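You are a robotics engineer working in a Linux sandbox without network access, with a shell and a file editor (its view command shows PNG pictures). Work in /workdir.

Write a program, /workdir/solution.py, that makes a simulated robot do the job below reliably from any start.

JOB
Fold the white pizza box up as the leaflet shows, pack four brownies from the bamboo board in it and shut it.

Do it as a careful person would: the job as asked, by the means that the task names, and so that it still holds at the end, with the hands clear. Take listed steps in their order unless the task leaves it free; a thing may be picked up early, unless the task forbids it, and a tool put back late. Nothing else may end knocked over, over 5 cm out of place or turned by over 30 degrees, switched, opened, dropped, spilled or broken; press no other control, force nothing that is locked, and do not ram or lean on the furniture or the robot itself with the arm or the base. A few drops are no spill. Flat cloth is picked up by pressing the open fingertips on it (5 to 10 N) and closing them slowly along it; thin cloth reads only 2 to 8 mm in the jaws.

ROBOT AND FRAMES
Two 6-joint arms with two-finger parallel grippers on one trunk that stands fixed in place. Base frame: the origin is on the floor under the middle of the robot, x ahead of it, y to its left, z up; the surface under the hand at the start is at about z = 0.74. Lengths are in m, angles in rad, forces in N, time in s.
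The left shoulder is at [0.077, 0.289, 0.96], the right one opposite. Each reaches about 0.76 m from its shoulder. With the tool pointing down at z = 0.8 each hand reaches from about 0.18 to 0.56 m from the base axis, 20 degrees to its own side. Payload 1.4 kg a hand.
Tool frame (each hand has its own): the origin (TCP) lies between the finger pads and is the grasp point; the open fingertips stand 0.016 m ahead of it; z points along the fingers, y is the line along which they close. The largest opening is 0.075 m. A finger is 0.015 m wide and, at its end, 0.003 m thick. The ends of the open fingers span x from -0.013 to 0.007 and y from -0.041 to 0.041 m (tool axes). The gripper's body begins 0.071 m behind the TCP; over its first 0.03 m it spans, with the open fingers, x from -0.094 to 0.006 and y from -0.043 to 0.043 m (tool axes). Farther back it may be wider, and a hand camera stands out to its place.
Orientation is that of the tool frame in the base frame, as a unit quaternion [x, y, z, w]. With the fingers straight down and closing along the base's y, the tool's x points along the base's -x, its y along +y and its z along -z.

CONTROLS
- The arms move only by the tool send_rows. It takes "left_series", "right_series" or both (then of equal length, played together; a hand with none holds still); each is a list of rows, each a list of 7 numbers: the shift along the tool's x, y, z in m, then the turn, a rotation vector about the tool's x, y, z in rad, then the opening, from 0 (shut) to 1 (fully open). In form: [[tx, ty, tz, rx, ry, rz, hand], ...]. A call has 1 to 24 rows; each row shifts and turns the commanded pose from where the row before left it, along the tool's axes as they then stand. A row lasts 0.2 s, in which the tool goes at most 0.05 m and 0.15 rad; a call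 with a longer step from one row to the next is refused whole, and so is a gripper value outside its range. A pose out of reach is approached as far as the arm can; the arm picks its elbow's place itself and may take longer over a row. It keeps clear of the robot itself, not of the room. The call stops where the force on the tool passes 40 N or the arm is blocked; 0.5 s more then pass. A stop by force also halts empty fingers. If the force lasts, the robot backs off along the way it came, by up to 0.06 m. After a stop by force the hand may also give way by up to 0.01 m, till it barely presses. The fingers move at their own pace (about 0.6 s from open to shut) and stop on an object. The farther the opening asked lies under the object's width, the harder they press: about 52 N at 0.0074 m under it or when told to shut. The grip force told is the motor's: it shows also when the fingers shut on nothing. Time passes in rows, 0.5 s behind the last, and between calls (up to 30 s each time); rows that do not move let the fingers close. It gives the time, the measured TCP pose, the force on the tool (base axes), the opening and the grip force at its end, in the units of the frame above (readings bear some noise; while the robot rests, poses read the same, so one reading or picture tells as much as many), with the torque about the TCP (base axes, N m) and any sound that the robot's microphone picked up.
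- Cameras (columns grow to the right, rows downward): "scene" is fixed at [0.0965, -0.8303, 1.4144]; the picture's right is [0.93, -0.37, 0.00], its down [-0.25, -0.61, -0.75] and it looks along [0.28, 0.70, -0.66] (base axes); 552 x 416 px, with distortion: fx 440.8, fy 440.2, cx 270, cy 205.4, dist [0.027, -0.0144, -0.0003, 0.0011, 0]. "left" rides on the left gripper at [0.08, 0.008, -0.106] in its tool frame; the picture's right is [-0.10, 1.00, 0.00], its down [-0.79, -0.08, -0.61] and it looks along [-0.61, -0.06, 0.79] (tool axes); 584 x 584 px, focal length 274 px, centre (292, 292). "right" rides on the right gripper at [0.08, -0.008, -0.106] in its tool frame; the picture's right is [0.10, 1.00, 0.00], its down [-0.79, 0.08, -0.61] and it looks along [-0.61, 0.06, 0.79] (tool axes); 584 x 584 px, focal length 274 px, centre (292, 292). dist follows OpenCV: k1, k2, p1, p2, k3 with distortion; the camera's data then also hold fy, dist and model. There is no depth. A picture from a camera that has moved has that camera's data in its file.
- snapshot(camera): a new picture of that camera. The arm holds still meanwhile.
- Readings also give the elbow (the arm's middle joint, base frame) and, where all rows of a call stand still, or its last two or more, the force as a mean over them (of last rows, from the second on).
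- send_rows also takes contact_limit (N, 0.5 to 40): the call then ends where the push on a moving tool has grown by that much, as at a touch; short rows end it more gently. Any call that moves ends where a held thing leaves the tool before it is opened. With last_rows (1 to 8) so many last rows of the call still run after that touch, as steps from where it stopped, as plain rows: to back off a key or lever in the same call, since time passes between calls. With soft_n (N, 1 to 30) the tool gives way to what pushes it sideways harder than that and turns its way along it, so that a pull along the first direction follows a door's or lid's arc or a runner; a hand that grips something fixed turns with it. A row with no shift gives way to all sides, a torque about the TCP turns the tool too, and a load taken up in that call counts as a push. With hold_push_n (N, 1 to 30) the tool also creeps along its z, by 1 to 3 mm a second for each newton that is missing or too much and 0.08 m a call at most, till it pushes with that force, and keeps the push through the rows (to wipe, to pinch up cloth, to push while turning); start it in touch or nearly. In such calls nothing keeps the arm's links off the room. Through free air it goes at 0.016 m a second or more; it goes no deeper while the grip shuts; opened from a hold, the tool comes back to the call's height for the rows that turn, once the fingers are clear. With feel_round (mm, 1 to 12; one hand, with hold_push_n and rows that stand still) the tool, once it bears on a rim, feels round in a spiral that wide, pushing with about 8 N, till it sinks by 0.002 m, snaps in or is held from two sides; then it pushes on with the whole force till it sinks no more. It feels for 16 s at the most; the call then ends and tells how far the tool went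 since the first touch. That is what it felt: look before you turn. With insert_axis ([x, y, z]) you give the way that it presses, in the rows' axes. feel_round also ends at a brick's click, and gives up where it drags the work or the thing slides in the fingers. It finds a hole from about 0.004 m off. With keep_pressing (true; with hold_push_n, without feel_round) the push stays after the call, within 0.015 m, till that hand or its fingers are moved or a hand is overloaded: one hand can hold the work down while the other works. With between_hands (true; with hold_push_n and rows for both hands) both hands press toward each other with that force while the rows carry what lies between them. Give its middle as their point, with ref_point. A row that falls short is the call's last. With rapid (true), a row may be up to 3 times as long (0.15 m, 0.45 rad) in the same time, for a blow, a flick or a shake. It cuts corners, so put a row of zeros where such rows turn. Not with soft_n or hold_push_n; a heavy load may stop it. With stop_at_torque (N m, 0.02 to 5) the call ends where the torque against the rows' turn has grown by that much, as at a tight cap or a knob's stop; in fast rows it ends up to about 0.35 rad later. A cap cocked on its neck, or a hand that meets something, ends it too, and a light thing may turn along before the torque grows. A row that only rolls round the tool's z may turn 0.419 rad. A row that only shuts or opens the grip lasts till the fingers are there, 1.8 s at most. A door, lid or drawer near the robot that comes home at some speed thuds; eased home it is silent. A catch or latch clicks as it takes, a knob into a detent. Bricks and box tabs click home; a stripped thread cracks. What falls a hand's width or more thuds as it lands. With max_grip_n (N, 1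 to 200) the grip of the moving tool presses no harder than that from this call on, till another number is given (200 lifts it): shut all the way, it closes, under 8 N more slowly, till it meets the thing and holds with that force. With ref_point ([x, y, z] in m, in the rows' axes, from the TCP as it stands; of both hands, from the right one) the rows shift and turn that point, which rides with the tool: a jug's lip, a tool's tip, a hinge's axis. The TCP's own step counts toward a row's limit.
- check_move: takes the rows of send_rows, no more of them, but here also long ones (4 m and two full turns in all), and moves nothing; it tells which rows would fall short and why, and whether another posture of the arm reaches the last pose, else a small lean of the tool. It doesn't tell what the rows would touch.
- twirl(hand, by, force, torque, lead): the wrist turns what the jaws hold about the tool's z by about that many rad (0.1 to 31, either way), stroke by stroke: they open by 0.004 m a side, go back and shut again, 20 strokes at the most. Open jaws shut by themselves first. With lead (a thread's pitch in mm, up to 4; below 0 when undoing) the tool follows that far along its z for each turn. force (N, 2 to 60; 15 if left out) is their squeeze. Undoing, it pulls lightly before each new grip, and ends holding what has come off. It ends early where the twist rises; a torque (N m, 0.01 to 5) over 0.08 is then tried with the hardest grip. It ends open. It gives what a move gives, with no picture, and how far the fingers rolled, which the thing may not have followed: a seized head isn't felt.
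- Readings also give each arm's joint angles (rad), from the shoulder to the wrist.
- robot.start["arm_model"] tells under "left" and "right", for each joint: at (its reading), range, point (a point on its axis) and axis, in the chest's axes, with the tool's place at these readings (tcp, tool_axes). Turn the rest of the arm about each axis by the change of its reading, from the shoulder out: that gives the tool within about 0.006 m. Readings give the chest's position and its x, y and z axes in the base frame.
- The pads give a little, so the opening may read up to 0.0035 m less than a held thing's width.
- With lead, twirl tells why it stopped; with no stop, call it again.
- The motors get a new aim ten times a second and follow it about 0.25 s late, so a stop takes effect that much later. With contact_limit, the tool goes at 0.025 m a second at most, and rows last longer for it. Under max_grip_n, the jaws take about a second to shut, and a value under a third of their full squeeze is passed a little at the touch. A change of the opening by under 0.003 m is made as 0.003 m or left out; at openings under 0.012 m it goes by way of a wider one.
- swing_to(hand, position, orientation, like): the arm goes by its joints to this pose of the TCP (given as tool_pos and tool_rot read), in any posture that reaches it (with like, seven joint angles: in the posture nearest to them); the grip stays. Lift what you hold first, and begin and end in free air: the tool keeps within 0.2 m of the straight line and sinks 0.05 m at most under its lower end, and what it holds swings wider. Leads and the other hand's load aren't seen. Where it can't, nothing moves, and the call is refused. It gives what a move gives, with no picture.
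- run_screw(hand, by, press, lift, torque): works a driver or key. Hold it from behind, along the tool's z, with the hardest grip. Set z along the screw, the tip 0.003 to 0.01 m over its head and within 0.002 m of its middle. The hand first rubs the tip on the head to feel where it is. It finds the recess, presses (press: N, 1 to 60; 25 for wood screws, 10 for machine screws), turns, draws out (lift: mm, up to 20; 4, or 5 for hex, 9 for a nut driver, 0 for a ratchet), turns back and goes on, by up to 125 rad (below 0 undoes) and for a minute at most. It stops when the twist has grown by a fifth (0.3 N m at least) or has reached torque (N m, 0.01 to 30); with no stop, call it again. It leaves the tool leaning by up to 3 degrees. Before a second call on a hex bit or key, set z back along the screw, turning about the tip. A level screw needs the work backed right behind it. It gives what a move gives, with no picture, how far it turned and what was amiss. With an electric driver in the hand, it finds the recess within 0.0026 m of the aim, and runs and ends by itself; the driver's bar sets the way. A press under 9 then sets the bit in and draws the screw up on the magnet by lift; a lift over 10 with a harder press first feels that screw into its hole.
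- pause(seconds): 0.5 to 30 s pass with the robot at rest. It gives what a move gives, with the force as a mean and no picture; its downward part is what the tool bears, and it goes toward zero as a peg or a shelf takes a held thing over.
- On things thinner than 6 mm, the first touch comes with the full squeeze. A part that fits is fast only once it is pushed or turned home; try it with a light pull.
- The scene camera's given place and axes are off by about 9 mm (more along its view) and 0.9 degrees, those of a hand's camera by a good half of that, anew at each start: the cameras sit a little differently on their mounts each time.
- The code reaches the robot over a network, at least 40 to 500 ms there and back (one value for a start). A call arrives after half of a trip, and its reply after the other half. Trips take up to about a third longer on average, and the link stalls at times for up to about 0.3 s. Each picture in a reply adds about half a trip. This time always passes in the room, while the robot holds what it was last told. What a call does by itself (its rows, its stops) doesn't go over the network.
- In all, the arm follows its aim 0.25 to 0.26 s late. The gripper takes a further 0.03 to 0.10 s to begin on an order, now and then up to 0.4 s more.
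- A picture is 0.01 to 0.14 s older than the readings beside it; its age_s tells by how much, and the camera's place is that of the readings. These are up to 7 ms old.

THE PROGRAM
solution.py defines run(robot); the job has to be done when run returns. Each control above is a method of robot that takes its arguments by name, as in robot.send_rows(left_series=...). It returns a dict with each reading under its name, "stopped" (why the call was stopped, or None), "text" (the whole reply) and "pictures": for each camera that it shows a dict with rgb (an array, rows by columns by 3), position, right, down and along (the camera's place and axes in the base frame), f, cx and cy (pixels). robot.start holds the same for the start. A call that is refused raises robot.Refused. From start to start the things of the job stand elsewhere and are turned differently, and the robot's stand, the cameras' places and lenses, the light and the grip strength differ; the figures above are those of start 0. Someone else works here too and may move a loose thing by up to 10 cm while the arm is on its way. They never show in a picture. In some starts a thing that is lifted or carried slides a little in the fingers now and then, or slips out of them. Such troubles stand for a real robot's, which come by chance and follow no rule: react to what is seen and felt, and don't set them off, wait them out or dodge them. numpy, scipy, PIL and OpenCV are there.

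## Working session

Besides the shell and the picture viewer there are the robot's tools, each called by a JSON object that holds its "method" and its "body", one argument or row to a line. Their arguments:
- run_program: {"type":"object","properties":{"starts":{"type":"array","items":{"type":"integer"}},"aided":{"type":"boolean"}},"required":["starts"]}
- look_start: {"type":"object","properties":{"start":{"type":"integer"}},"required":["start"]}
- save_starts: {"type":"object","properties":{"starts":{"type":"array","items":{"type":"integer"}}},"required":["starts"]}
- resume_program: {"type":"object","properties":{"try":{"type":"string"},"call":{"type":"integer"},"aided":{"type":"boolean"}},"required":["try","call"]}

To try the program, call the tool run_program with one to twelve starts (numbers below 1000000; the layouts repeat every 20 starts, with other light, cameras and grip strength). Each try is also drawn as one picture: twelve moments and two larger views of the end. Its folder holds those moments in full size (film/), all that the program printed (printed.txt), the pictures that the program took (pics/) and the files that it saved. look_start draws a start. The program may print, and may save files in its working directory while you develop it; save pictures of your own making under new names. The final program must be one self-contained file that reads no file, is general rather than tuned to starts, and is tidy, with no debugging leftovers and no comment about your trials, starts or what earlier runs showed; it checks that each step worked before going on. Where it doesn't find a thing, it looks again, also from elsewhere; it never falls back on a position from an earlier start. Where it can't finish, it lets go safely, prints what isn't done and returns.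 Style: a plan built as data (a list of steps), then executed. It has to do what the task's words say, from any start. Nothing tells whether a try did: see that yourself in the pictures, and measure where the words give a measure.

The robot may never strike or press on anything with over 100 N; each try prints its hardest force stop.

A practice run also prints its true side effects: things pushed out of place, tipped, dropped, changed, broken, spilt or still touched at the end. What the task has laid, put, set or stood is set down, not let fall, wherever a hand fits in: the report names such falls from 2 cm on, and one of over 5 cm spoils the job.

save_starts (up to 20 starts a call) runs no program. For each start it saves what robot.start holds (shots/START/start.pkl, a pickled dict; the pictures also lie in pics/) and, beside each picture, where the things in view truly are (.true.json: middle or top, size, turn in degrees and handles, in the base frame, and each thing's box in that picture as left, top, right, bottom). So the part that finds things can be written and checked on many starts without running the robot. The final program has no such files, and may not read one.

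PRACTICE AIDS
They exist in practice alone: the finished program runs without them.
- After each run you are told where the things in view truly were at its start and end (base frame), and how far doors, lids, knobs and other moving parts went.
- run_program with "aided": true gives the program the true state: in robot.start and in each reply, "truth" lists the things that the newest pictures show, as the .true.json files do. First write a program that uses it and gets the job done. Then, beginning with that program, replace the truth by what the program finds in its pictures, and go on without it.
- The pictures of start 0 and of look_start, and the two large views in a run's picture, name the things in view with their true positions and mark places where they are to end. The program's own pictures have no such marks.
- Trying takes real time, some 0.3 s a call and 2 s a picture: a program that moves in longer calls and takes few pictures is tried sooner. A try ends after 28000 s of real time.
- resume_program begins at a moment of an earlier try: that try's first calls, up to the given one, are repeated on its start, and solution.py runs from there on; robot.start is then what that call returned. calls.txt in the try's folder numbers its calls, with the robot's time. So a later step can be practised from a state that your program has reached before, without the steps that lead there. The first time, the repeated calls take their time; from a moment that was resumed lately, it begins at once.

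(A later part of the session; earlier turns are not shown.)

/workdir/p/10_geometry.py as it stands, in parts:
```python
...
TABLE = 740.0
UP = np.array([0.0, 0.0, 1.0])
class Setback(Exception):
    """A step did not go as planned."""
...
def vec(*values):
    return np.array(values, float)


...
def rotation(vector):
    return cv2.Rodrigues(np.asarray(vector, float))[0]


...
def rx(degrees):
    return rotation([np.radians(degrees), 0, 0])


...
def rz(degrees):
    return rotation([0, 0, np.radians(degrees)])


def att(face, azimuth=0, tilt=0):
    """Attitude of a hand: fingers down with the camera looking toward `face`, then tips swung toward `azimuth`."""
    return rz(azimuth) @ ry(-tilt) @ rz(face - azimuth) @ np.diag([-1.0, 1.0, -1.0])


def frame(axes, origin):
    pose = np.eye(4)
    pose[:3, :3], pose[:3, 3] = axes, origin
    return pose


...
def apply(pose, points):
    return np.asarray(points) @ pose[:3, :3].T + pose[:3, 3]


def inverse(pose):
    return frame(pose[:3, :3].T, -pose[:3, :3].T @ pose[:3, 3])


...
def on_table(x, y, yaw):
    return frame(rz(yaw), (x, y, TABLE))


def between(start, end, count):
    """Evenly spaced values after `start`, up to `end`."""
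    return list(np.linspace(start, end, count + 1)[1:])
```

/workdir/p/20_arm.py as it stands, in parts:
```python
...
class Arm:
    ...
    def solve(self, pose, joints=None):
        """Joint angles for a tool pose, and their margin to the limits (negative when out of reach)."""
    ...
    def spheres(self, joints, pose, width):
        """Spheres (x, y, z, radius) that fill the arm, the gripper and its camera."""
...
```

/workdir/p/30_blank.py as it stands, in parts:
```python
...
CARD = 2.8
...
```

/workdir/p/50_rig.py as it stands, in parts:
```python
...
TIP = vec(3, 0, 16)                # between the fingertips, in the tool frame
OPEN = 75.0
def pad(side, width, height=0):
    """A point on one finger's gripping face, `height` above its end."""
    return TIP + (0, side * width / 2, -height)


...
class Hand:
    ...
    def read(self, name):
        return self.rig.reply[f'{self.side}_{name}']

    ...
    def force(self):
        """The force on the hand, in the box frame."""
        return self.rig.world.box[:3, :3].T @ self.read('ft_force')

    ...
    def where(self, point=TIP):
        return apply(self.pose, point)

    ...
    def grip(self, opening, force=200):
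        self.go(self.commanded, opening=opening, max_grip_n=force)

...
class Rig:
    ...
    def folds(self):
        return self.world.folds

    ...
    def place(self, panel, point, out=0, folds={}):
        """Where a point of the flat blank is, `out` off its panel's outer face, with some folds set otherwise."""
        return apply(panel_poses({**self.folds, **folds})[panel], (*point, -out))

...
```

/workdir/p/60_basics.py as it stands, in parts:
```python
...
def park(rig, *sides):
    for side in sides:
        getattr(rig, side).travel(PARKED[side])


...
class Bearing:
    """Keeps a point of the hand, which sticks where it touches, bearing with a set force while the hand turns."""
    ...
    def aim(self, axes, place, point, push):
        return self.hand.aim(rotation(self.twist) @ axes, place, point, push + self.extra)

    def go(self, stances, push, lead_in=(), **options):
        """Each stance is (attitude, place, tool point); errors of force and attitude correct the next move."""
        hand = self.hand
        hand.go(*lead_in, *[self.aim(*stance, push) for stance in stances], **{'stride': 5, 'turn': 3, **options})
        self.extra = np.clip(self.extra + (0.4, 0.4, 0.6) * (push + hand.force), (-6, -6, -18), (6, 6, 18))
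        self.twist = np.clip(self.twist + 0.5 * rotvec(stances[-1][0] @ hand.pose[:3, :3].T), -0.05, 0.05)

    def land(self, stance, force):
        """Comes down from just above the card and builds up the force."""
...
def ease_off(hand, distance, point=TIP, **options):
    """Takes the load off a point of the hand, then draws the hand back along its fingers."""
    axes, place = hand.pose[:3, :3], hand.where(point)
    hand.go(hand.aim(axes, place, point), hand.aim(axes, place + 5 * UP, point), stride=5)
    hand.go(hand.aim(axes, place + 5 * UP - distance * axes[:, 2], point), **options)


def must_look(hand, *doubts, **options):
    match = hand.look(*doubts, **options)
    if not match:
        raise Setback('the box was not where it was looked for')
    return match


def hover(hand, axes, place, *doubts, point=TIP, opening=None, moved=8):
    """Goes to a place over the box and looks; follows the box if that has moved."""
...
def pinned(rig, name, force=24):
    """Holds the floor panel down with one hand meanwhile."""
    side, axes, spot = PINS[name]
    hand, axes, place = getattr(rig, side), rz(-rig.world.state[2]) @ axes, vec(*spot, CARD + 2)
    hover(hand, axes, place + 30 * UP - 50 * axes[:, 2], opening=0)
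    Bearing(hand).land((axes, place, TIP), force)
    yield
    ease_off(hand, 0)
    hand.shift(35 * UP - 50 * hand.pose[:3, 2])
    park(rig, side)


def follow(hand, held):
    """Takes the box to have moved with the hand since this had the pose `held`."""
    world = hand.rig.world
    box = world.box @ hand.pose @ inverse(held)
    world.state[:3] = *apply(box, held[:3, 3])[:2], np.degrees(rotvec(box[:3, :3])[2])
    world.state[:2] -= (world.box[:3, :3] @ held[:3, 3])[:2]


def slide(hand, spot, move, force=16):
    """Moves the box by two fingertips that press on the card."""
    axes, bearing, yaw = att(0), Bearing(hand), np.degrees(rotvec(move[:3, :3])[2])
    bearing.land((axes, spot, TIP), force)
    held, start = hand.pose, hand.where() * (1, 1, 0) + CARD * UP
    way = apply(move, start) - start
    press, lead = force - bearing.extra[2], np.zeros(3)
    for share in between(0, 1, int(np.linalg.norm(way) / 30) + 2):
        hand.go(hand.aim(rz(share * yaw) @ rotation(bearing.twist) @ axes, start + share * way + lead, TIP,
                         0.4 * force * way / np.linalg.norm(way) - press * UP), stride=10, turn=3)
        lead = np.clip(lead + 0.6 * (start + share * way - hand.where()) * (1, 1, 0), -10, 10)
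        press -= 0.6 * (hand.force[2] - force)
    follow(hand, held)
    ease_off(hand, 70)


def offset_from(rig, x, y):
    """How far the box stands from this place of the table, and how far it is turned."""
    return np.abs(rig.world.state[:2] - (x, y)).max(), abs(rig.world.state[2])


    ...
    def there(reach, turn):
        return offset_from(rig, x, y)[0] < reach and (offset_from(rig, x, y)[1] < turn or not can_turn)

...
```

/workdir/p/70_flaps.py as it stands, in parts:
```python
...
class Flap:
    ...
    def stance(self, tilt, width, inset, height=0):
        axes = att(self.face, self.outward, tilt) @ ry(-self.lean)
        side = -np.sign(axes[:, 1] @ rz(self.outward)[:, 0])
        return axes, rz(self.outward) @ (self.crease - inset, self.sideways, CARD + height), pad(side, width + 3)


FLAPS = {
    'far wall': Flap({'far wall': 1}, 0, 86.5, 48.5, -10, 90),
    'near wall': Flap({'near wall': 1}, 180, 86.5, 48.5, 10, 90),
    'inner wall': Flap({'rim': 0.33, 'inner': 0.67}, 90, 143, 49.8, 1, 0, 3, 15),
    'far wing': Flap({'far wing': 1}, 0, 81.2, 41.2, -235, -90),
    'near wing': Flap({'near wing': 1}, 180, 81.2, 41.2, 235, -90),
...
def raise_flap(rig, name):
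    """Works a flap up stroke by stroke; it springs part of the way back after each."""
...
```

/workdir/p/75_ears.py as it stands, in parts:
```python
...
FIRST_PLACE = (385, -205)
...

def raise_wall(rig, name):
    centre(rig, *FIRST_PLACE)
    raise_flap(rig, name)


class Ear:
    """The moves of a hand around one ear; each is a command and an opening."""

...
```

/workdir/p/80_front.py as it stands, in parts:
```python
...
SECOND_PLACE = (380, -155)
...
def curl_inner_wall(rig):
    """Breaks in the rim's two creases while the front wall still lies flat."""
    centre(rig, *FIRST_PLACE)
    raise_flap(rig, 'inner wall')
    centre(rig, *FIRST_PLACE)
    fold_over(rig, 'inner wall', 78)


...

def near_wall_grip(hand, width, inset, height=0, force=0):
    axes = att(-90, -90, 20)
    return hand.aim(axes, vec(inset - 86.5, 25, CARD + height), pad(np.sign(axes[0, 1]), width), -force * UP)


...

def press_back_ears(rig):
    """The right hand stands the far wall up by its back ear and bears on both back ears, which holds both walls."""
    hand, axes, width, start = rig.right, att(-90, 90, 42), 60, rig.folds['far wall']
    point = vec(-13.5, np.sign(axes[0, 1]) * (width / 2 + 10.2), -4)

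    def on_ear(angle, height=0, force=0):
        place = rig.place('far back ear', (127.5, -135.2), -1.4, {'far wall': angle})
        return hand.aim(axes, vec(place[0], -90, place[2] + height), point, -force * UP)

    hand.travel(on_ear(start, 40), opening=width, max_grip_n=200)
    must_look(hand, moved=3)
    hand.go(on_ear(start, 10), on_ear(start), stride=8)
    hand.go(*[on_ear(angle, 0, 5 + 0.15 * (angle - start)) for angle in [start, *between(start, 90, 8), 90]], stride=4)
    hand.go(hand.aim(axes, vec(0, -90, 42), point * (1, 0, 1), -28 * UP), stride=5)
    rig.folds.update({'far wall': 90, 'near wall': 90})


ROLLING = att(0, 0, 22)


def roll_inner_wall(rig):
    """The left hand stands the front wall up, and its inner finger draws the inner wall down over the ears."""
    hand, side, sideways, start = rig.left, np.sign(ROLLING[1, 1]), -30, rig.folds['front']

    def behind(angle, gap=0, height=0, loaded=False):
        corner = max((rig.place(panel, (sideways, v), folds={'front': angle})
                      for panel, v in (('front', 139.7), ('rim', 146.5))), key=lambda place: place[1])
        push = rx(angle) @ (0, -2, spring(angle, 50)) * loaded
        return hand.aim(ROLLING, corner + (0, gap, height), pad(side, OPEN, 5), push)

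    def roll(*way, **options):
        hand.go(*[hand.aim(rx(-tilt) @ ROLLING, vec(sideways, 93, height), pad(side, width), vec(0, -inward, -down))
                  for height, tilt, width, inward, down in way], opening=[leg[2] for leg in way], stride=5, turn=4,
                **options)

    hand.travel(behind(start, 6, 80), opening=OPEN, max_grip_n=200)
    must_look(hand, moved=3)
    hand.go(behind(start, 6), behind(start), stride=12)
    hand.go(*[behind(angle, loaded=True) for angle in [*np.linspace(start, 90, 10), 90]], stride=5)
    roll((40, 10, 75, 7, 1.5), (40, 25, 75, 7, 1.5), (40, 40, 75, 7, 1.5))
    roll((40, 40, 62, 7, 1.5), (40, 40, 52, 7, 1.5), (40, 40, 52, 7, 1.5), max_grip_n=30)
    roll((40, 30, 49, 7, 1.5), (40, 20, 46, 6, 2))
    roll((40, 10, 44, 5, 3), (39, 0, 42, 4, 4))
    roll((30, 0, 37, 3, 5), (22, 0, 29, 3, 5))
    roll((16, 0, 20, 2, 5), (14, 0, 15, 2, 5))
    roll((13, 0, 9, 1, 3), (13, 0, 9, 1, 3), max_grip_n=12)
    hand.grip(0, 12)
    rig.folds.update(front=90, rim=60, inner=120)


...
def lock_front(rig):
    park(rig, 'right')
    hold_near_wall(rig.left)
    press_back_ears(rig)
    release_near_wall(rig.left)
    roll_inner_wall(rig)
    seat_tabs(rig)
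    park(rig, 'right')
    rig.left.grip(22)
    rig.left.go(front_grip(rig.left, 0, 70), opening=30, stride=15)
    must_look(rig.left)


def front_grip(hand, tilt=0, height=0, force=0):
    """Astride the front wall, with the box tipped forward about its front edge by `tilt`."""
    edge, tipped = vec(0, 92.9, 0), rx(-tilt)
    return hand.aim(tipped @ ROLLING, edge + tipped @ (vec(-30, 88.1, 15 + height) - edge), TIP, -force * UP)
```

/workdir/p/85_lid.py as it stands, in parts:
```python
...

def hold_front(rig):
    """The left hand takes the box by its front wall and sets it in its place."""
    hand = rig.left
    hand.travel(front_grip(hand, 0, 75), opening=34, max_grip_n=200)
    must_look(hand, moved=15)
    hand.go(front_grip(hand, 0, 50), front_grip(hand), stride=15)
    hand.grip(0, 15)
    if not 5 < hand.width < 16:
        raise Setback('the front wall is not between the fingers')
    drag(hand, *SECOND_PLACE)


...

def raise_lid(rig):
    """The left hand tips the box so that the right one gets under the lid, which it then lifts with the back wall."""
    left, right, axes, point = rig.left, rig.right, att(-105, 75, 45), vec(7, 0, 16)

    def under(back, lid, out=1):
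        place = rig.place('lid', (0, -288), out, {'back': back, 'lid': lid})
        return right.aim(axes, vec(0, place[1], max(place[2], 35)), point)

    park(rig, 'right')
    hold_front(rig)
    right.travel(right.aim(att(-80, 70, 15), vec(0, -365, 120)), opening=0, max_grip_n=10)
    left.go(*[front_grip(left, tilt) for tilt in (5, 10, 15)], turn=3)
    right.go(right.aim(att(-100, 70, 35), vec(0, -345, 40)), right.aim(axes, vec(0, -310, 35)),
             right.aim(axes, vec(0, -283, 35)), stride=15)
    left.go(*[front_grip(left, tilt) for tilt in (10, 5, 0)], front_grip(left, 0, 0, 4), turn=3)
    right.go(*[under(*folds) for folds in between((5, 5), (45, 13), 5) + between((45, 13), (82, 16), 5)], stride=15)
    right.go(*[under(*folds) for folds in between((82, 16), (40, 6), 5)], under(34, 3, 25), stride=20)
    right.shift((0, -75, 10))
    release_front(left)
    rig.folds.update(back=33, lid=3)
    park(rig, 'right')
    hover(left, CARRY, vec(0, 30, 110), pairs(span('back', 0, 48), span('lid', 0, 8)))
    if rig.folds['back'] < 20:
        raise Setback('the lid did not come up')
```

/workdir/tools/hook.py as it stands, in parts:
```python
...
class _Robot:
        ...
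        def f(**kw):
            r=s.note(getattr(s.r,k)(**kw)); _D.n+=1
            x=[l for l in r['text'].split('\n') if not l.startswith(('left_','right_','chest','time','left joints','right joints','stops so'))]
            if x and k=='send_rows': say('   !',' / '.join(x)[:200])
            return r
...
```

```bash
cd /workdir; cat > tmp/t6.py <<'E'
exec(open('tools/dry.py').read())
import io,contextlib
def ok(x,y,yaw):
    w=99; f=FLAPS['near wall']; B=on_table(x,y,yaw); pl=99
    for side,sts in (('right',[f.stance(*a) for a in ((0,65,12,62),(-3,68,15),(38,42,8),(19,3,5))]),('left',[(att(-90,-90,20),vec(-82,25,h),TIP) for h in (3,78)])):
        m=99
        for ax,p,pt in sts:
            P=B@frame(ax,p-ax@pt); q,mm=ARMS[side].solve(P); m=min(m,np.degrees(mm)); k=ARMS[side].spheres(q,P,60)[:39]
            pl=min(pl,(np.hypot(np.maximum(k[:,0]-180,0),np.maximum(k[:,2]-890,0))-k[:,3]).min())
        if side=='right': w=m
    return f'{max(w,-9):3.0f}/{max(m,-9):3.0f}/{pl:2.0f}'
for yaw in (-25,-10,12):
    print('yaw',yaw)
    for y in (-260,-230,-200,-160): print(y,'  '.join(ok(x,y,yaw) for x in (355,370,385,410,440)))
E
python3 tmp/t6.py
```

```text
yaw -25
-260  28/ -9/ 9   25/ -9/24   23/ -9/39   18/ -9/64   12/ -9/94
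-230  28/ 28/ 9   26/ 25/24   23/ 20/39   18/ -9/64   12/ -9/94
-200  29/ 35/ 9   26/ 32/24   23/ 30/39   19/ 24/64   12/  8/94
-160  29/ 41/ 9   26/ 39/24   24/ 36/39   18/ 32/64   11/ 26/94
yaw -10
-260  25/ -9/ 1   22/ -9/16   20/ -9/31   15/ -9/56    9/ -9/86
-230  25/ 32/ 1   22/ 28/16   20/ 24/31   15/ -9/56    9/ -9/86
-200  24/ 39/ 1   22/ 37/16   19/ 34/31   14/ 29/56    8/ 19/86
-160  24/ 45/ 1   21/ 44/16   18/ 42/31   13/ 38/56    6/ 33/86
yaw 12
-260  18/ -9/-8   21/ -9/ 7   20/ -9/22   16/ -9/47   10/ -9/77
-230  20/ 24/-8   21/ -9/ 7   19/ -9/22   14/ -9/47    9/ -9/77
-200  22/ 38/-8   20/ 36/ 7   17/ 33/22   13/ 27/47    7/ -9/77
-160  20/ 46/-8   17/ 45/ 7   15/ 43/22   10/ 40/47    4/ 35/77
```

```bash
cd /workdir; python3 - <<'E'
def sub(f,a,b):
    s=open(f).read(); assert s.count(a)==1,(f,a,s.count(a)); open(f,'w').write(s.replace(a,b))
def cut(f,a,b,new=''):
    s=open(f).read(); i=s.index(a); j=s.index(b,i) if b else len(s); open(f,'w').write(s[:i]+new+s[j:]); return s[i:j]
f='p/60_basics.py'
sub(f,"    hand, axes, place = getattr(rig, side), rz(-rig.world.state[2]) @ axes, vec(*spot, CARD + 2)\n","    hand, place = getattr(rig, side), vec(*spot, CARD + 2)\n")
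cut(f,'def slide(',None,'''def offset_from(rig, place):
    return np.abs(rig.world.state[:2] - place).max()


def slide(rig, place, tolerance, force=14):
    """Slides the box toward a place of the table by two fingertips that press on its floor."""
    hand, axes, spot = rig.right, att(0), vec(0, -15, CARD)
    for _ in range(5):
        if offset_from(rig, place) < tolerance:
            return
        hover(hand, axes, spot + 75 * UP, opening=OPEN)
        bearing = Bearing(hand)
        bearing.land((axes, spot, TIP), force)
        held, way = hand.pose, apply(inverse(rig.world.box), (*place, TABLE))
        press, lead = force - bearing.extra[2], np.zeros(3)
        for goal in between(spot, spot + way, int(np.linalg.norm(way) / 25) + 2):
            hand.go(hand.aim(rotation(bearing.twist) @ axes, goal + lead, TIP,
                             0.4 * force * way / np.linalg.norm(way) - press * UP), stride=8)
            lead = np.clip(lead + 0.6 * (goal - hand.where()) * (1, 1, 0), -20, 20)
            press -= 0.6 * (hand.force[2] - force)
        follow(hand, held)
        ease_off(hand, 70)
        must_look(hand)
    raise Setback('the box could not be slid to its place')


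def drag(hand, place):
    """Brings the box, which the hand grips by a wall, to a place of the table and turns it square."""
    held = hand.pose
    hand.rig.world.state[:3] = *place, 0
    hand.go(hand.aim(held[:3, :3], held[:3, 3], np.zeros(3)), stride=10, turn=2.5)
    follow(hand, held)


def near_wall_grip(hand, width, inset, height=0, force=0):
    axes = att(-90, -90, 20)
    return hand.aim(axes, vec(inset - 86.5, 25, CARD + height), pad(np.sign(axes[0, 1]), width), -force * UP)


def hold_near_wall(rig, place):
    """The left hand stands the near wall up and sets the box in a place by it."""
    hand, axes = rig.left, att(-90, -90, 20)
    park(rig, 'right')
    hover(hand, axes, vec(-81.5, 25, 85), point=pad(np.sign(axes[0, 1]), 50), opening=50)
    hand.go(near_wall_grip(hand, 50, 5, 45), near_wall_grip(hand, 50, 5, 3), stride=15)
    way = ((42, 5), (34, 4), (26, 4), (18, 3), (10, 2), (3, 1.4))
    hand.go(*[near_wall_grip(hand, width, inset, 2) for width, inset in way], opening=[42, 34, 26, 18, 10, 0],
            max_grip_n=20)
    hand.grip(0, 20)
    drag(hand, place)


def release_near_wall(hand, width):
    hand.go(near_wall_grip(hand, 3, 1.4, 3), near_wall_grip(hand, width, 10, 4), opening=[0, width], max_grip_n=200)
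    hand.go(near_wall_grip(hand, width, 10, 85), stride=20)


ROLLING = att(0, 0, 22)


def front_grip(hand, tilt=0, height=0, force=0):
    """Astride the front wall, with the box tipped forward about its front edge by `tilt`."""
    edge, tipped = vec(0, 92.9, 0), rx(-tilt)
    return hand.aim(tipped @ ROLLING, edge + tipped @ (vec(-30, 88.1, 15 + height) - edge), TIP, -force * UP)


def hold_front(rig, place):
    """The left hand takes the box by its finished front wall and sets it in a place."""
    hand = rig.left
    park(rig, 'right')
    hover(hand, ROLLING, vec(-30, 88.1, 90), opening=34)
    hand.go(front_grip(hand, 0, 50), front_grip(hand), stride=15)
    hand.grip(0, 15)
    if not 5 < hand.width < 16:
        raise Setback('the front wall is not between the fingers')
    drag(hand, place)


def release_front(hand):
    hand.grip(28)
    hand.go(front_grip(hand, 0, 75), stride=20)


def centre(rig, place):
    """Sets the box, whose near wall is up, square in a place of the table unless it stands there."""
    if rig.folds['back'] < 10:
        slide(rig, place, 65)
    if offset_from(rig, place) < 13 and abs(rig.world.state[2]) < 5:
        return
    if rig.folds['front'] > 80:
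        hold_front(rig, place)
        release_front(rig.left)
    else:
        hold_near_wall(rig, place)
        release_near_wall(rig.left, 50)
    must_look(rig.left)
    park(rig, 'left')


''')
f='p/80_front.py'
cut(f,'def near_wall_grip','def press_back_ears'); cut(f,'ROLLING = ','def roll_inner'); cut(f,'def front_grip',None)
sub(f,'''    park(rig, 'right')
    hold_near_wall(rig.left)
    press_back_ears(rig)
    release_near_wall(rig.left)
''','''    slide(rig, FIRST_PLACE, 65)
    hold_near_wall(rig, SECOND_PLACE)
    rig.left.go(near_wall_grip(rig.left, 3, 1.4, 0, 8))
    rig.folds['near wall'] = 88
    press_back_ears(rig)
    release_near_wall(rig.left, 24)
''')
sub(f,'''    rig.left.grip(22)
    rig.left.go(front_grip(rig.left, 0, 70), opening=30, stride=15)
    must_look(rig.left)
''','''    release_front(rig.left)
    must_look(rig.left)
    park(rig, 'left')
''')
f='p/85_lid.py'
cut(f,'def hold_front','def raise_lid')
sub(f,"    park(rig, 'right')\n    hold_front(rig)\n","    slide(rig, SECOND_PLACE, 65)\n    hold_front(rig, SECOND_PLACE)\n")
sub('p/75_ears.py','''def raise_wall(rig, name):
    centre(rig, *FIRST_PLACE)
    raise_flap(rig, name)
''','''def raise_wall(rig, name):
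    if rig.folds['near wall'] > 45:
        centre(rig, FIRST_PLACE)
    else:
        slide(rig, (393, -190), 20)
    raise_flap(rig, name)
''')
E
sed -i 's/centre(rig, \*/centre(rig, /' p/*.py; ./b "*ALL"
```

```text
(no output)
```

{"method": "run_program", "body": {
  "starts": [17,4],
  "aided": true
}}

```text
start 17: the program ran to its end; ended at 762 s after 410 calls; force stops 0; side effects: bake box front is still touched; bake box inner is still touched; picture: runs/063_start17/film.png
truly, at the start (base frame, m): white pizza box middle [0.388, -0.186, 0.741], turned 160.0 degrees; brownie middle [0.338, 0.173, 0.762], turned -84.0 degrees; white pizza box inside top [0.387, -0.187, 0.743], turned 160.0 degrees; brownie middle [0.425, 0.089, 0.762], turned -86.0 degrees; brownie middle [0.423, 0.175, 0.762], turned -93.0 degrees; brownie middle [0.339, 0.088, 0.762], turned -91.0 degrees; white pizza box right side middle [0.283, -0.148, 0.741], turned to 0.0 degrees (shut 90.0, open 0.0); white pizza box right back ear middle [0.245, -0.257, 0.741], turned to 0.0 degrees (shut 90.0, open 0.0); white pizza box right front ear middle [0.323, -0.038, 0.741], turned to -0.0 degrees (shut 90.0, open 0.0); bamboo board middle [0.381, 0.131, 0.746], turned -88.0 degrees; white pizza box front wall middle [0.427, -0.077, 0.741], turned to -0.0 degrees (shut 90.0, open 0.0); white pizza box back wall middle [0.348, -0.295, 0.741], turned to -0.0 degrees (shut 90.0, open 0.0); white pizza box wall top middle [0.436, -0.051, 0.741], turned to -0.0 degrees (shut 90.0, open 0.0); white pizza box inner wall middle [0.445, -0.026, 0.741], turned to 0.0 degrees (shut 90.0, open 0.0); white pizza box left side middle [0.492, -0.223, 0.741], turned to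 0.0 degrees (shut 90.0, open 0.0); white pizza box right lid wing middle [0.215, -0.368, 0.741], turned to 0.0 degrees (shut 90.0, open 0.0)
truly, at the end (base frame, m): white pizza box middle [0.374, -0.15, 0.798], turned 179.0 degrees; brownie middle [0.338, 0.173, 0.762], turned -84.0 degrees; white pizza box inside top [0.374, -0.152, 0.799], turned 179.0 degrees; brownie middle [0.425, 0.089, 0.762], turned -86.0 degrees; brownie middle [0.423, 0.175, 0.762], turned -93.0 degrees; brownie middle [0.339, 0.088, 0.762], turned -91.0 degrees; white pizza box right front ear middle [0.318, -0.067, 0.84], turned to 89.4 degrees (shut 90.0, open 0.0); white pizza box inner wall middle [0.376, -0.082, 0.844], turned to 97.7 degrees (shut 90.0, open 0.0); white pizza box front wall middle [0.376, -0.064, 0.839], turned to 88.4 degrees (shut 90.0, open 0.0); white pizza box wall top middle [0.376, -0.071, 0.864], turned to 53.9 degrees (shut 90.0, open 0.0); white pizza box right side middle [0.286, -0.153, 0.822], turned to 86.5 degrees (shut 90.0, open 0.0); white pizza box left side middle [0.462, -0.157, 0.822], turned to 86.5 degrees (shut 90.0, open 0.0); white pizza box right back ear middle [0.311, -0.24, 0.806], turned to 90.6 degrees (shut 90.0, open 0.0); white pizza box left back ear middle [0.433, -0.243, 0.806], turned to 91.1 degrees (shut 90.0, open 0.0); white pizza box back wall middle [0.371, -0.264, 0.777], turned to 1.2 degrees (shut 90.0, open 0.0); white pizza box right lid wing middle [0.268, -0.374, 0.76], turned to 0.3 degrees (shut 90.0, open 0.0)
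truly, parts that move: white pizza box right side turns from 90 (shut) to 0 (open) degrees: 0 at the start, 0 to 109.5 on the way, 86.5 at the end; white pizza box right back ear turns from 90 (shut) to 0 (open) degrees: 0 at the start, 0 to 172 on the way, 90.6 at the end; white pizza box right front ear turns from 90 (shut) to 0 (open) degrees: -0 at the start, -0 to 172 on the way, 89.4 at the end; white pizza box front wall turns from 90 (shut) to 0 (open) degrees: -0 at the start, -0.1 to 106.4 on the way, 88.4 at the end; white pizza box back wall turns from 90 (shut) to 0 (open) degrees: -0 at the start, -1.1 to 1.2 on the way, 1.2 at the end; white pizza box wall top turns from 90 (shut) to 0 (open) degrees: -0 at the start, -0 to 74.5 on the way, 53.9 at the end; white pizza box inner wall turns from 90 (shut) to 0 (open) degrees: 0 at the start, -0.2 to 127.2 on the way, 97.7 at the end; white pizza box left side turns from 90 (shut) to 0 (open) degrees: 0 at the start, 0 to 117.8 on the way, 86.5 at the end

start 4: the program ran to its end; ended at 743 s after 399 calls; force stops 0; side effects: bake box front is still touched; bake box inner is still touched; picture: runs/063_start4/film.png
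truly, at the start (base frame, m): white pizza box middle [0.401, -0.18, 0.741], turned -170.0 degrees; brownie middle [0.341, 0.088, 0.762], turned -93.0 degrees; white pizza box inside top [0.401, -0.182, 0.743], turned -170.0 degrees; brownie middle [0.427, 0.086, 0.762], turned -88.0 degrees; brownie middle [0.343, 0.173, 0.762], turned -86.0 degrees; brownie middle [0.428, 0.172, 0.762], turned -95.0 degrees; bamboo board middle [0.385, 0.13, 0.746], turned -90.0 degrees; white pizza box right side middle [0.292, -0.2, 0.741], turned to 0.0 degrees (shut 90.0, open 0.0); white pizza box front wall middle [0.38, -0.066, 0.741], turned to -0.0 degrees (shut 90.0, open 0.0); white pizza box right front ear middle [0.271, -0.085, 0.741], turned to -0.0 degrees (shut 90.0, open 0.0); white pizza box wall top middle [0.376, -0.039, 0.741], turned to -0.0 degrees (shut 90.0, open 0.0); white pizza box back wall middle [0.422, -0.294, 0.741], turned to -0.0 degrees (shut 90.0, open 0.0); white pizza box inner wall middle [0.371, -0.013, 0.741], turned to 0.0 degrees (shut 90.0, open 0.0); white pizza box right back ear middle [0.313, -0.313, 0.741], turned to 0.0 degrees (shut 90.0, open 0.0); white pizza box left side middle [0.51, -0.161, 0.741], turned to 0.0 degrees (shut 90.0, open 0.0); white pizza box left front ear middle [0.489, -0.045, 0.741], turned to -0.0 degrees (shut 90.0, open 0.0)
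truly, at the end (base frame, m): white pizza box middle [0.374, -0.156, 0.797], turned 178.0 degrees; brownie middle [0.341, 0.088, 0.762], turned -93.0 degrees; white pizza box inside top [0.374, -0.158, 0.798], turned 178.0 degrees; brownie middle [0.427, 0.086, 0.762], turned -88.0 degrees; brownie middle [0.343, 0.173, 0.762], turned -86.0 degrees; brownie middle [0.428, 0.172, 0.762], turned -95.0 degrees; white pizza box right front ear middle [0.318, -0.072, 0.84], turned to 89.5 degrees (shut 90.0, open 0.0); white pizza box inner wall middle [0.377, -0.088, 0.844], turned to 105.0 degrees (shut 90.0, open 0.0); white pizza box front wall middle [0.377, -0.071, 0.839], turned to 88.7 degrees (shut 90.0, open 0.0); white pizza box wall top middle [0.377, -0.078, 0.864], turned to 45.2 degrees (shut 90.0, open 0.0); white pizza box right side middle [0.286, -0.158, 0.821], turned to 86.2 degrees (shut 90.0, open 0.0); white pizza box left side middle [0.462, -0.164, 0.821], turned to 86.2 degrees (shut 90.0, open 0.0); white pizza box right back ear middle [0.309, -0.245, 0.806], turned to 91.1 degrees (shut 90.0, open 0.0); white pizza box left back ear middle [0.431, -0.251, 0.806], turned to 87.9 degrees (shut 90.0, open 0.0); white pizza box back wall middle [0.369, -0.27, 0.776], turned to 1.3 degrees (shut 90.0, open 0.0); white pizza box right lid wing middle [0.264, -0.378, 0.759], turned to 0.2 degrees (shut 90.0, open 0.0)
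truly, parts that move: white pizza box right side turns from 90 (shut) to 0 (open) degrees: 0 at the start, 0 to 103.1 on the way, 86.2 at the end; white pizza box front wall turns from 90 (shut) to 0 (open) degrees: -0 at the start, -0.1 to 109.8 on the way, 88.7 at the end; white pizza box right front ear turns from 90 (shut) to 0 (open) degrees: -0 at the start, -0 to 172 on the way, 89.5 at the end; white pizza box wall top turns from 90 (shut) to 0 (open) degrees: -0 at the start, -0 to 67.9 on the way, 45.2 at the end; white pizza box back wall turns from 90 (shut) to 0 (open) degrees: -0 at the start, -0.5 to 1.3 on the way, 1.3 at the end; white pizza box inner wall turns from 90 (shut) to 0 (open) degrees: 0 at the start, 0 to 151.3 on the way, 105 at the end; white pizza box right back ear turns from 90 (shut) to 0 (open) degrees: 0 at the start, 0 to 172 on the way, 91.1 at the end; white pizza box left side turns from 90 (shut) to 0 (open) degrees: 0 at the start, 0 to 104.9 on the way, 86.2 at the end
```

```bash
cd /workdir; grep -E "^==|SETB" runs/063_start17/log.txt | tr '\n' ';'; echo; ./lg 063_start17 "== lock_front" | head -60;  ./lg 063_start4 "roll_inne" | head -26
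```

```text
== survey @0 t0;== raise_wall near wall @33 t48;== raise_wall far wall @80 t137;== fold_ear near back ear @142 t247;== fold_ear far back ear @178 t322;== fold_ear far front ear @203 t379;== fold_ear near front ear @228 t435;== curl_inner_wall @251 t483;== raise_front @339 t629;== lock_front @365 t678;SETBACK the box was not where it was looked for;== end @409 t758;
== lock_front @365 t678
368 look L 88/138 s1 d(-4,6,0) Nb~94/90
369 hold_near L(-83,25,9) e(-1,0,3) F(2,-3,1) w50 g0
370 hold_near L(-85,23,8) e(0,-2,3) r(-1,-1,0) F(2,-4,1) w20 g1 | N=64 Fb=91 fr=51 rim=18 box=(395,-214)-2
371 grip:hold_near L(-84,24,7) e(1,-1,3) r(0,-1,0) F(-1,2,1) w9 g2 | N=79 box=(392,-214)-1
372 drag L(-87,27,24) e(-1,0,0) r(0,-1,0) F(1,-2,0) w2 g24 | N=88 box=(379,-162)-2
373 lock_fron L(-84,21,8) e(1,-4,5) r(-1,-1,0) F(-1,0,15) w2 g23 | box=(378,-161)-1
375 look R 152/157 s4 d(0,-5,-1)
376 press_bac R(72,-87,67) e(2,3,6) r(2,0,0) F(0,-1,4) w60 g0 | F=59 Fb=95
377 press_bac R(44,-88,48) e(4,2,6) r(2,0,0) F(0,1,16) w60 g0 | F=92 N=89 Fb=92 Nb=91
378 press_bac R(3,-87,48) e(3,3,6) r(2,-1,1) F(-1,0,31) w59 g0 | N=90 Fb=90 Nb=89
379 release_n L(-79,27,8) e(-2,2,2) F(0,0,1) w24 g0 | Nb=88
380 release_n L(-79,28,87) e(-3,3,-1) F(0,0,0) w24 g0
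382 look L 130/161 s0 d(1,0,0)
383 roll_inne L(-32,127,46) e(-2,1,1) F(-1,2,0) w75 g0
384 roll_inne L(-36,93,50) e(-6,0,1) r(0,1,0) F(-1,6,1) w75 g0 | N=91 Ff=90 fr=90 rim=19
385 roll_inne L(-33,91,41) e(-3,-2,1) F(2,4,0) w75 g0 | box=(378,-162)-1
386 roll_inne L(-36,87,43) e(-6,-6,3) r(-1,1,-1) F(0,3,1) w52 g2 | Fb=93 Nb=91 bk=1 box=(377,-164)0t1
387 roll_inne L(-40,90,40) e(-10,-3,0) r(-1,2,-1) F(-2,6,1) w46 g1 | Fb=94 Nb=92 rim=22 in=65 bk=0 box=(376,-165)0
388 roll_inne L(-38,87,39) e(-8,-6,0) r(-2,1,0) F(-2,4,2) w43 g1 | rim=29 in=85
389 roll_inne L(-36,87,23) e(-6,-6,1) r(-2,1,0) F(-1,2,4) w29 g0 | rim=36 in=109
390 roll_inne L(-34,88,16) e(-4,-5,2) r(-1,1,0) F(-1,2,6) w15 g3 | Nf=90 rim=41 in=127 box=(376,-165)1
391 roll_inne L(-34,87,14) e(-4,-6,1) r(-2,0,1) F(1,-2,2) w12 g9 | fr=91 rim=46 in=126
392 grip:roll_inne L(-34,87,14) e(-4,-6,1) r(-2,0,1) F(0,0,2) w12 g8 | rim=47
393 seat_tabs R(4,-62,51) e(2,-1,-1) F(-1,0,-1) w60 g0 | Fb=91 Nb=91 rim=56 in=122 bk=-1 box=(376,-165)0
394 seat_tabs R(5,-71,97) e(3,-10,45) F(-1,1,-1) w60 g0 | box=(376,-165)0t1
396 look R 43/54 s1 d(0,-2,0) | rim=58 in=121
397 seat_tabs R(67,86,55) e(1,0,2) F(-2,-1,1) w0 g14 | box=(375,-165)0t1
398 seat_tabs R(66,87,55) e(0,1,3) r(1,0,0) F(-2,0,9) w0 g14 | fr=90 rim=59 in=120
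399 seat_tabs R(66,89,55) e(0,3,4) r(1,0,0) F(-1,0,16) w0 g13 | rim=60 box=(375,-164)0t1
400 seat_tabs R(68,91,55) e(2,4,5) r(1,0,0) F(3,0,23) w0 g14 | rim=61 in=119
401 seat_tabs R(66,90,54) e(0,3,4) r(1,0,0) F(2,1,27) w0 g14 | F=90 N=88 rim=66 in=114 bk=0 box=(375,-164)0
402 seat_tabs R(63,87,49) e(-3,0,0) r(0,2,0) F(-1,0,29) w0 g14 | F=88 rim=72 in=108
403 seat_tabs R(68,88,57) e(2,2,-1) F(0,-1,0) w0 g13 | rim=74 in=106
404 seat_tabs R(69,89,79) e(3,2,-1) F(4,1,0) w0 g14
407 grip:release_f L(-34,90,13) e(-4,-3,0) r(-2,0,0) F(-1,-1,1) w28 g0 | F=87 N=87 Ff=89 Nf=89 fr=88 rim=55 in=99 box=(374,-157)-1
408 release_f L(-34,88,88) e(-4,0,-2) r(0,1,0) F(1,-2,-2) w28 g1 | rim=54 in=98 bk=1 box=(374,-150)-1t11
409 look L FAILED d(0,0,0) F~92/87 N~91/87 rim~90/54 in~90/98
SETBACK the box was not where it was looked for
== end @409 t758
 F=86 N=86
372 roll_inne L(-29,124,44) e(1,-2,0) F(1,0,-1) w75 g0
373 roll_inne L(-34,92,54) e(-4,-1,5) r(1,1,0) F(-2,6,6) w75 g0 | Fb=88 fr=90 rim=2
374 roll_inne L(-31,91,40) e(-1,-2,0) r(0,0,-1) F(2,5,3) w75 g0 | Nb=94 box=(374,-167)-2
375 roll_inne L(-35,86,43) e(-5,-7,3) r(-1,1,-1) F(1,3,0) w52 g1 | Fb=90 Nb=96 bk=1 box=(372,-169)-1t1
376 roll_inne L(-37,90,39) e(-7,-3,-1) r(0,1,-1) F(-1,6,0) w47 g2 | rim=4 in=86 bk=0 box=(372,-169)-1
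377 roll_inne L(-35,88,37) e(-5,-5,-2) r(-1,1,0) F(-1,5,2) w44 g1 | rim=6 in=108
378 roll_inne L(-34,87,20) e(-4,-6,-2) r(-1,1,0) F(0,0,3) w29 g1 | rim=9 in=136
379 roll_inne L(-33,88,18) e(-3,-5,4) r(-1,0,0) F(-3,4,13) w17 g23 | fr=91 rim=26 in=135
380 roll_inne L(-32,86,17) e(-2,-7,4) r(-1,1,0) F(-2,2,9) w16 g9 | Nf=90 rim=33 in=132
381 grip:roll_inne L(-31,86,17) e(-1,-7,4) r(-1,0,0) F(-1,2,8) w16 g9 | rim=35 in=131
382 seat_tabs R(-2,-64,53) e(1,-1,0) F(0,-1,-2) w60 g0 | Fb=88 Nb=91 rim=44 in=127
383 seat_tabs R(-3,-74,98) e(0,-11,45) F(0,1,-2) w60 g0 | rim=46 in=126
385 look R 46/54 s2 d(1,-3,0) fr~87/91 rim~60/52 in~120/123 | rim=52 in=123
386 seat_tabs R(67,86,56) e(1,0,3) F(-1,-1,1) w0 g0 | rim=55 in=122
387 seat_tabs R(68,88,57) e(2,2,5) r(1,0,0) F(2,1,10) w0 g0 | rim=57 in=121
388 seat_tabs R(68,89,57) e(2,2,6) r(1,0,0) F(3,0,17) w0 g0 | fr=90 rim=59 in=120
389 seat_tabs R(66,89,57) e(0,3,7) r(1,1,0) F(1,0,24) w0 g0 | rim=60 in=119
390 seat_tabs R(65,90,56) e(-1,4,6) r(1,1,0) F(2,1,29) w0 g0 | F=88 N=88 rim=63 in=117
391 seat_tabs R(62,89,53) e(-4,2,3) r(1,1,0) F(0,1,32) w0 g0 | rim=67 in=113
392 seat_tabs R(69,88,58) e(3,2,0) r(1,0,-1) F(4,1,-1) w0 g0 | rim=68 in=112
393 seat_tabs R(67,87,80) e(1,1,0) F(2,1,-1) w0 g0
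396 grip:release_f L(-32,90,13) e(-2,-3,0) r(-1,0,0) F(1,0,1) w28 g0 | F=87 N=87 fr=89 rim=49 in=109 box=(372,-165)-2
397 release_f L(-30,86,88) e(0,-2,-2) F(-1,1,-2) w28 g1 | F=86 N=86 rim=45 in=105 bk=1 box=(374,-156)-2t11
398 look L FAILED d(0,0,0) F~92/86 N~92/86 rim~90/45 in~90/105
SETBACK the box was not where it was looked for
== end @398 t739
```

```bash
cd /workdir; stat -c '%y %n' runs/063_start*/{log.txt,calls.txt} | cut -c12-19,36-; ls -la --time-style=full-iso runs/063_start17/pics | sed -n '4p;$p' | cut -c30-; f=$(grep -l click runs/*/log.txt); echo $f; for k in $f; do grep -B14 -A6 click $k | cut -c1-150 | tail -24; break; done; cat w/s4.py | tail -22
```

```text
00:51:30 runs/063_start17/log.txt
00:51:03 runs/063_start4/log.txt
00:00:00 runs/063_start17/calls.txt
00:00:00 runs/063_start4/calls.txt
97 1970-01-01 00:00:00.000000000 +0000 000_left.json
33 1970-01-01 00:00:00.000000000 +0000 460_scene.png
runs/038_start0/log.txt runs/040_start0/log.txt runs/043_start0/log.txt runs/044_start0/log.txt
== pin Rb 25 @2
[10] land R(-5,-44,-4) e(-4,23,22) F(-0,-3,30) w0 g36 | N=78 Nf=91 Fb=73 Nb=79 F=78 Ff=91 fr=88 rim=27 in=41 box=(375,-166,1)-1t0
== roll_over @10
[12] tilt L(-3,89,39) e(-4,14,-15) F(2,2,-2) w75 g2 | Nf=95 Fb=72 fr=90 rim=24
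[13] over L(-3,94,39) e(-4,18,-15) F(2,7,4) w54 g25 | N=74 Nf=85 Fb=71 F=74 fr=77 rim=10 in=76
[15] roll L(-3,88,41) e(-3,12,-5) F(-0,6,6) w52 g27 | N=76 Nf=100 F=76 Ff=100 fr=87 rim=3 in=84
[16] roll L(-3,85,41) e(-2,5,5) F(1,2,10) w48 g27 | N=79 Nf=108 F=79 Ff=108 fr=93 rim=2 in=88
[18] roll L(-3,85,36) e(-1,1,18) F(-2,3,29) w47 g28 | Nf=104 Ff=104 fr=90 rim=0 in=93
[19] roll L(-3,82,31) e(-1,-6,22) F(-4,1,32) w47 g27 | Nf=102 Ff=102 fr=89 rim=-1 in=94
[21] roll L(-3,80,30) e(-0,-12,23) F(-4,-1,32) w47 g27 | Nf=101 Ff=101 fr=88 in=96
[22] click L(-3,80,30) e(-0,-12,23) F(-4,-0,31) w47 g27 | 
[24] open L(-2,89,32) e(-2,-10,20) F(-4,2,28) w47 g26 | N=80 F=80 rim=0 in=97
   ! stopped in row 4 (right hand): the force on the tool passed its limit at 42 N (the readings are from after the stop); the commanded pose is now t
[25] up L(-1,87,58) e(-1,-12,-11) F(2,-1,-1) w46 g31 | Nf=90 bk=6 Ff=90 fr=79 rim=2 in=98 box=(374,-167,10)-1t6
STOPPED
[26] end 
    f0=g.ang['front']
    h.travel(up(f0,6,80),opening=75,max_grip_n=200); h.look()
    h.go([up(f0,6),up(f0,0)],step=12,tag='behind')
    h.go([up(f,push=load(f)) for f in np.linspace(f0,70,6)],step=5,tag='lift')
    h.go([up(f,push=load(f)) for f in (75,80,85,90,90)],step=5,tag='lift'); g.snap('scene','f')
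    path(at(40,10,75),at(40,25,75),at(40,40,75),tag='tilt')
    path(at(40,40,62),at(40,40,52),at(40,40,52),tag='over',max_grip_n=30); g.snap('scene','r0')
    path(at(40,30,49),at(40,20,46,6,2),tag='roll')
    path(at(40,10,44,5,3),at(39,0,42,4,4),tag='roll'); g.snap('scene','r1')
    path(at(30,0,37,3,5),at(22,0,29,3,5),tag='roll')
    path(at(16,0,20,2,5),at(14,0,15,2,5),tag='roll'); g.snap('scene','r2')
    path(at(13,0,9,1,3),at(13,0,9,1,3),tag='roll',max_grip_n=12); h.grip(0,12,tag='click'); g.snap('scene','r3')
def seat(g,u=66):
    h=g.R; X=h.true(); now=h.where(); h.go([h.at(X[:3,:3],now),h.at(X[:3,:3],now+[0,0,8])],step=5,tag='off'); h.shift([0,-10,45]); g.snap('scene')
    Rm=att(-70,145,15)
    def at(z,F=0): return h.at(Rm,[u,86.5,z],TIP,[0,0,-F])
    h.travel(h.at(Rm,[95,-40,80]),h.at(Rm,[85,40,75]),at(72),opening=0,max_grip_n=10); h.look('s0'); h.go([at(58),at(53)],step=5,tag='at')
    for F in (6,12,18,24,30): h.go(at(52-F/12,F),step=3,tag='press')
    g.snap('right','s1'); say(g.news())
    h.go([at(52),at(58)],step=4,tag='off'); h.go(at(80)); h.travel(h.at(Rm,[85,40,80]),h.at(Rm,[95,-40,90]))
    g.L.go([g.L.cmd]*2,22,max_grip_n=200,tag='ease'); g.snap('left'); say(g.news())
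def sync(g,n): hand(g,n).sync()
```

```bash
cd /workdir; for k in $(grep -l "heard" runs/*/log.txt); do echo $k; grep -B12 -A6 heard $k | cut -c1-150 ; done | head -50
```

```text
runs/044_start0/log.txt
== sync R @2
== seat @3
[4] off R(1,-46,54) e(1,0,-0) F(1,-1,-1) w60 g0 | N=88 Nf=90 Fb=90 Nb=91 F=88 Ff=90 fr=90 rim=67 in=113 box=(378,-168,2)2t0
[9] at R(66,86,55) e(-0,-1,2) F(4,0,1) w0 g0 | box=(377,-168,2)2t0
[10] press R(66,83,48) e(-1,2,6) F(-2,-1,6) w0 g0 | 
[11] press R(66,83,46) e(-1,8,13) F(-1,-2,14) w0 g0 | 
[12] press R(66,83,44) e(-3,13,21) F(3,-2,22) w0 g0 | rim=68 in=112
[13] press R(64,83,41) e(-6,18,28) F(5,-3,28) w0 g0 | bk=-1 rim=73 in=107
   ! heard: click, click
[14] press R(62,81,36) e(-8,23,32) F(2,-3,32) w0 g0 | N=89 bk=0 F=89 rim=81 in=100

[16] off R(67,86,57) e(1,-0,-1) F(3,1,-0) w0 g0 | 
[18] ease L(-31,87,10) e(0,-0,-1) F(-0,-0,-0) w22 g0 | rim=80 in=99

[20] end 
```

```bash
cd /workdir; for s in 4 17; do ./lg 063_start$s "== curl" | awk '/== lock_front/{exit} {print}' | grep -E "rim|in=|in~|==|fr=" | sed -E 's/ [RL]\([^)]*\)//; s/ r\([^)]*\)//; s/ box=.*//' | cut -c1-100 | paste - - ; done
```

```text
== curl_inner_wall @244 t459	253 roll_edge e(5,2,1) F(0,7,16) w50 g4 | rim=15 in=30
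254 roll_edge e(1,0,1) F(0,-1,-1) w62 g0 | rim=2 in=10	265 roll_edge e(2,4,0) F(-2,4,18) w50 g6 | rim=13 in=48
266 roll_edge e(1,0,1) F(0,0,-1) w62 g0 | Ff=90 Fb=89 rim=2 in=20	276 roll_edge e(3,2,-1) F(0,4,14) w40 g6 | Ff=89 Nb=90 rim=6 in=60
277 roll_edge e(0,0,1) F(1,0,0) w52 g0 | Ff=88 rim=3 in=29	280 look R 192/196 s2 d(1,-11,0) rim~10/3 in~21/29
287 roll_edge e(1,-8,-6) F(-3,-2,21) w20 g0 | rim=14 in=96	288 roll_edge e(0,0,1) F(3,0,-1) w33 g0 | Nf=90 fr=2 rim=5 in=63
289 raise_fla e(1,0,2) F(-2,-1,-1) w65 g0 | fr=0 rim=4 in=49	291 look R 153/157 s2 d(0,-11,-1) rim~14/4 in~38/49
296 hold_near e(2,-1,2) F(-2,5,2) w11 g3 | N=76 in=48	304 look R 160/167 s1 d(5,-4,0) rim~13/4 in~39/48
309 fold_over e(-1,3,2) F(-3,0,26) w52 g0 | rim=10 in=87	310 fold_over e(-1,3,3) F(-3,0,26) w39 g0 | rim=13 in=108
311 fold_over e(-3,2,4) F(-1,1,23) w25 g0 | rim=11 in=130	312 fold_over e(0,4,1) F(1,0,13) w74 g0 | rim=3 in=68
316 look R 158/166 s0 d(1,0,0) rim~22/3 in~49/68	321 fold_over e(-2,2,1) F(-2,1,25) w58 g0 | rim=7 in=95
322 fold_over e(-2,3,3) F(-1,2,24) w38 g0 | rim=10 in=121	323 fold_over e(-2,5,2) F(0,1,22) w20 g0 | in=151
324 fold_over e(-2,4,1) F(-1,-2,16) w75 g0 | rim=3 in=80	328 look R 154/165 s0 d(0,0,0) rim~25/3 in~57/80
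== raise_front @328 t606	337 by_rim e(-1,0,2) F(-2,2,0) w75 g0
338 by_rim e(-5,2,2) F(-3,8,3) w75 g0	339 by_rim e(-4,-2,2) F(-2,6,2) w75 g0 | fr=52 rim=4
340 by_rim e(0,-1,-2) F(-1,0,0) w75 g0 | fr=23	345 by_face e(-5,-1,-1) F(-2,8,0) w75 g1 | F=50 N=52 Ff=135 Nf=136 fr=110 rim=1 in=56
346 by_face e(-2,0,-1) F(0,-1,-2) w75 g0 | N=51 Ff=91 Nf=91 fr=54 in=64	348 look L 166/181 s0 d(0,-1,0) Ff~88/91 rim~-3/1 in~72/64
353 __exit__ e(-9,-29,74) F(2,0,-1) w0 g44 | F=49 fr=53	
== curl_inner_wall @251 t483	260 roll_edge e(1,3,1) F(-1,8,19) w53 g8 | rim=19 in=28
261 roll_edge e(0,-1,0) F(0,-1,-1) w65 g0 | rim=5 in=8	271 grip:roll_edge e(2,-3,0) F(1,-1,24) w62 g10 | rim=4
272 roll_edge e(1,2,0) F(0,4,19) w49 g7 | rim=14 in=47	273 roll_edge e(0,-1,0) F(0,0,-1) w60 g0 | Ff=85 Nb=90 rim=6 in=20
276 look R 170/171 s1 d(0,-5,0) rim~9/6 in~16/20	283 roll_edge e(1,4,1) F(-3,3,21) w40 g11 | Ff=84 rim=8 in=62
284 roll_edge e(1,0,1) F(0,0,-1) w53 g0 | fr=1 rim=6 in=28	287 look R 169/170 s1 d(1,-5,0) rim~14/6 in~21/28
294 close_upr e(2,1,1) F(1,1,20) w35 g3 | fr=0 rim=12 in=47	295 close_upr e(3,2,1) F(1,2,18) w24 g2 | rim=16 in=56
296 close_upr e(3,3,1) F(0,3,20) w14 g3 | rim=20 in=66	297 close_upr e(1,1,2) F(1,1,4) w4 g38 | rim=39 in=62
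298 close_upr e(1,0,2) F(2,2,1) w4 g23 | fr=4 rim=46 in=61	299 close_upr e(1,-1,2) F(-1,0,0) w3 g21 | fr=5 rim=36 in=50
300 close_upr e(1,0,0) F(-1,-2,0) w55 g0 | fr=0 rim=20 in=32	310 drag e(1,-6,2) F(2,-4,2) w2 g24 | N=88 in=31
316 look R 147/152 s0 d(4,-1,0) rim~16/20 in~36/31	320 fold_over e(-2,0,0) F(-3,1,26) w51 g0 | rim=40 in=62
321 fold_over e(-3,1,1) F(-3,-2,28) w39 g0 | rim=46 in=79	322 fold_over e(-3,1,5) F(-1,0,27) w26 g0 | rim=44 in=102
323 fold_over e(0,2,0) F(1,0,10) w75 g0 | rim=23 in=53	327 look R 134/138 s0 d(0,1,0) rim~26/23 in~49/53
332 fold_over e(0,2,1) F(-2,2,27) w58 g0 | rim=31 in=74	333 fold_over e(-2,3,3) F(-2,1,25) w39 g0 | rim=39 in=93
334 fold_over e(-2,5,2) F(-1,1,22) w20 g0 | rim=41 in=126	335 fold_over e(-2,3,0) F(-1,-3,14) w75 g0 | rim=22 in=66
339 look R 110/118 s0 d(-1,0,0) rim~29/22 in~58/66	== raise_front @339 t629
348 by_rim e(-2,2,2) F(-2,2,0) w75 g0	349 by_rim e(-2,-3,2) F(0,3,0) w75 g1 | fr=1
350 by_rim e(-3,-7,3) F(0,2,-3) w75 g1 | Ff=86 fr=57 rim=23 in=65	351 by_rim e(-2,1,0) F(-1,0,0) w75 g0 | fr=25
356 by_face e(-5,-1,0) F(-1,6,1) w75 g2 | Ff=136 Nf=136 fr=106 rim=15 in=46	357 by_face e(-2,1,-2) F(0,-1,-1) w75 g0 | N=55 Ff=89 Nf=92 fr=52 rim=17 in=52
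359 look L 173/190 s1 d(-1,-2,0) Ff~86/89 in~59/52	
```

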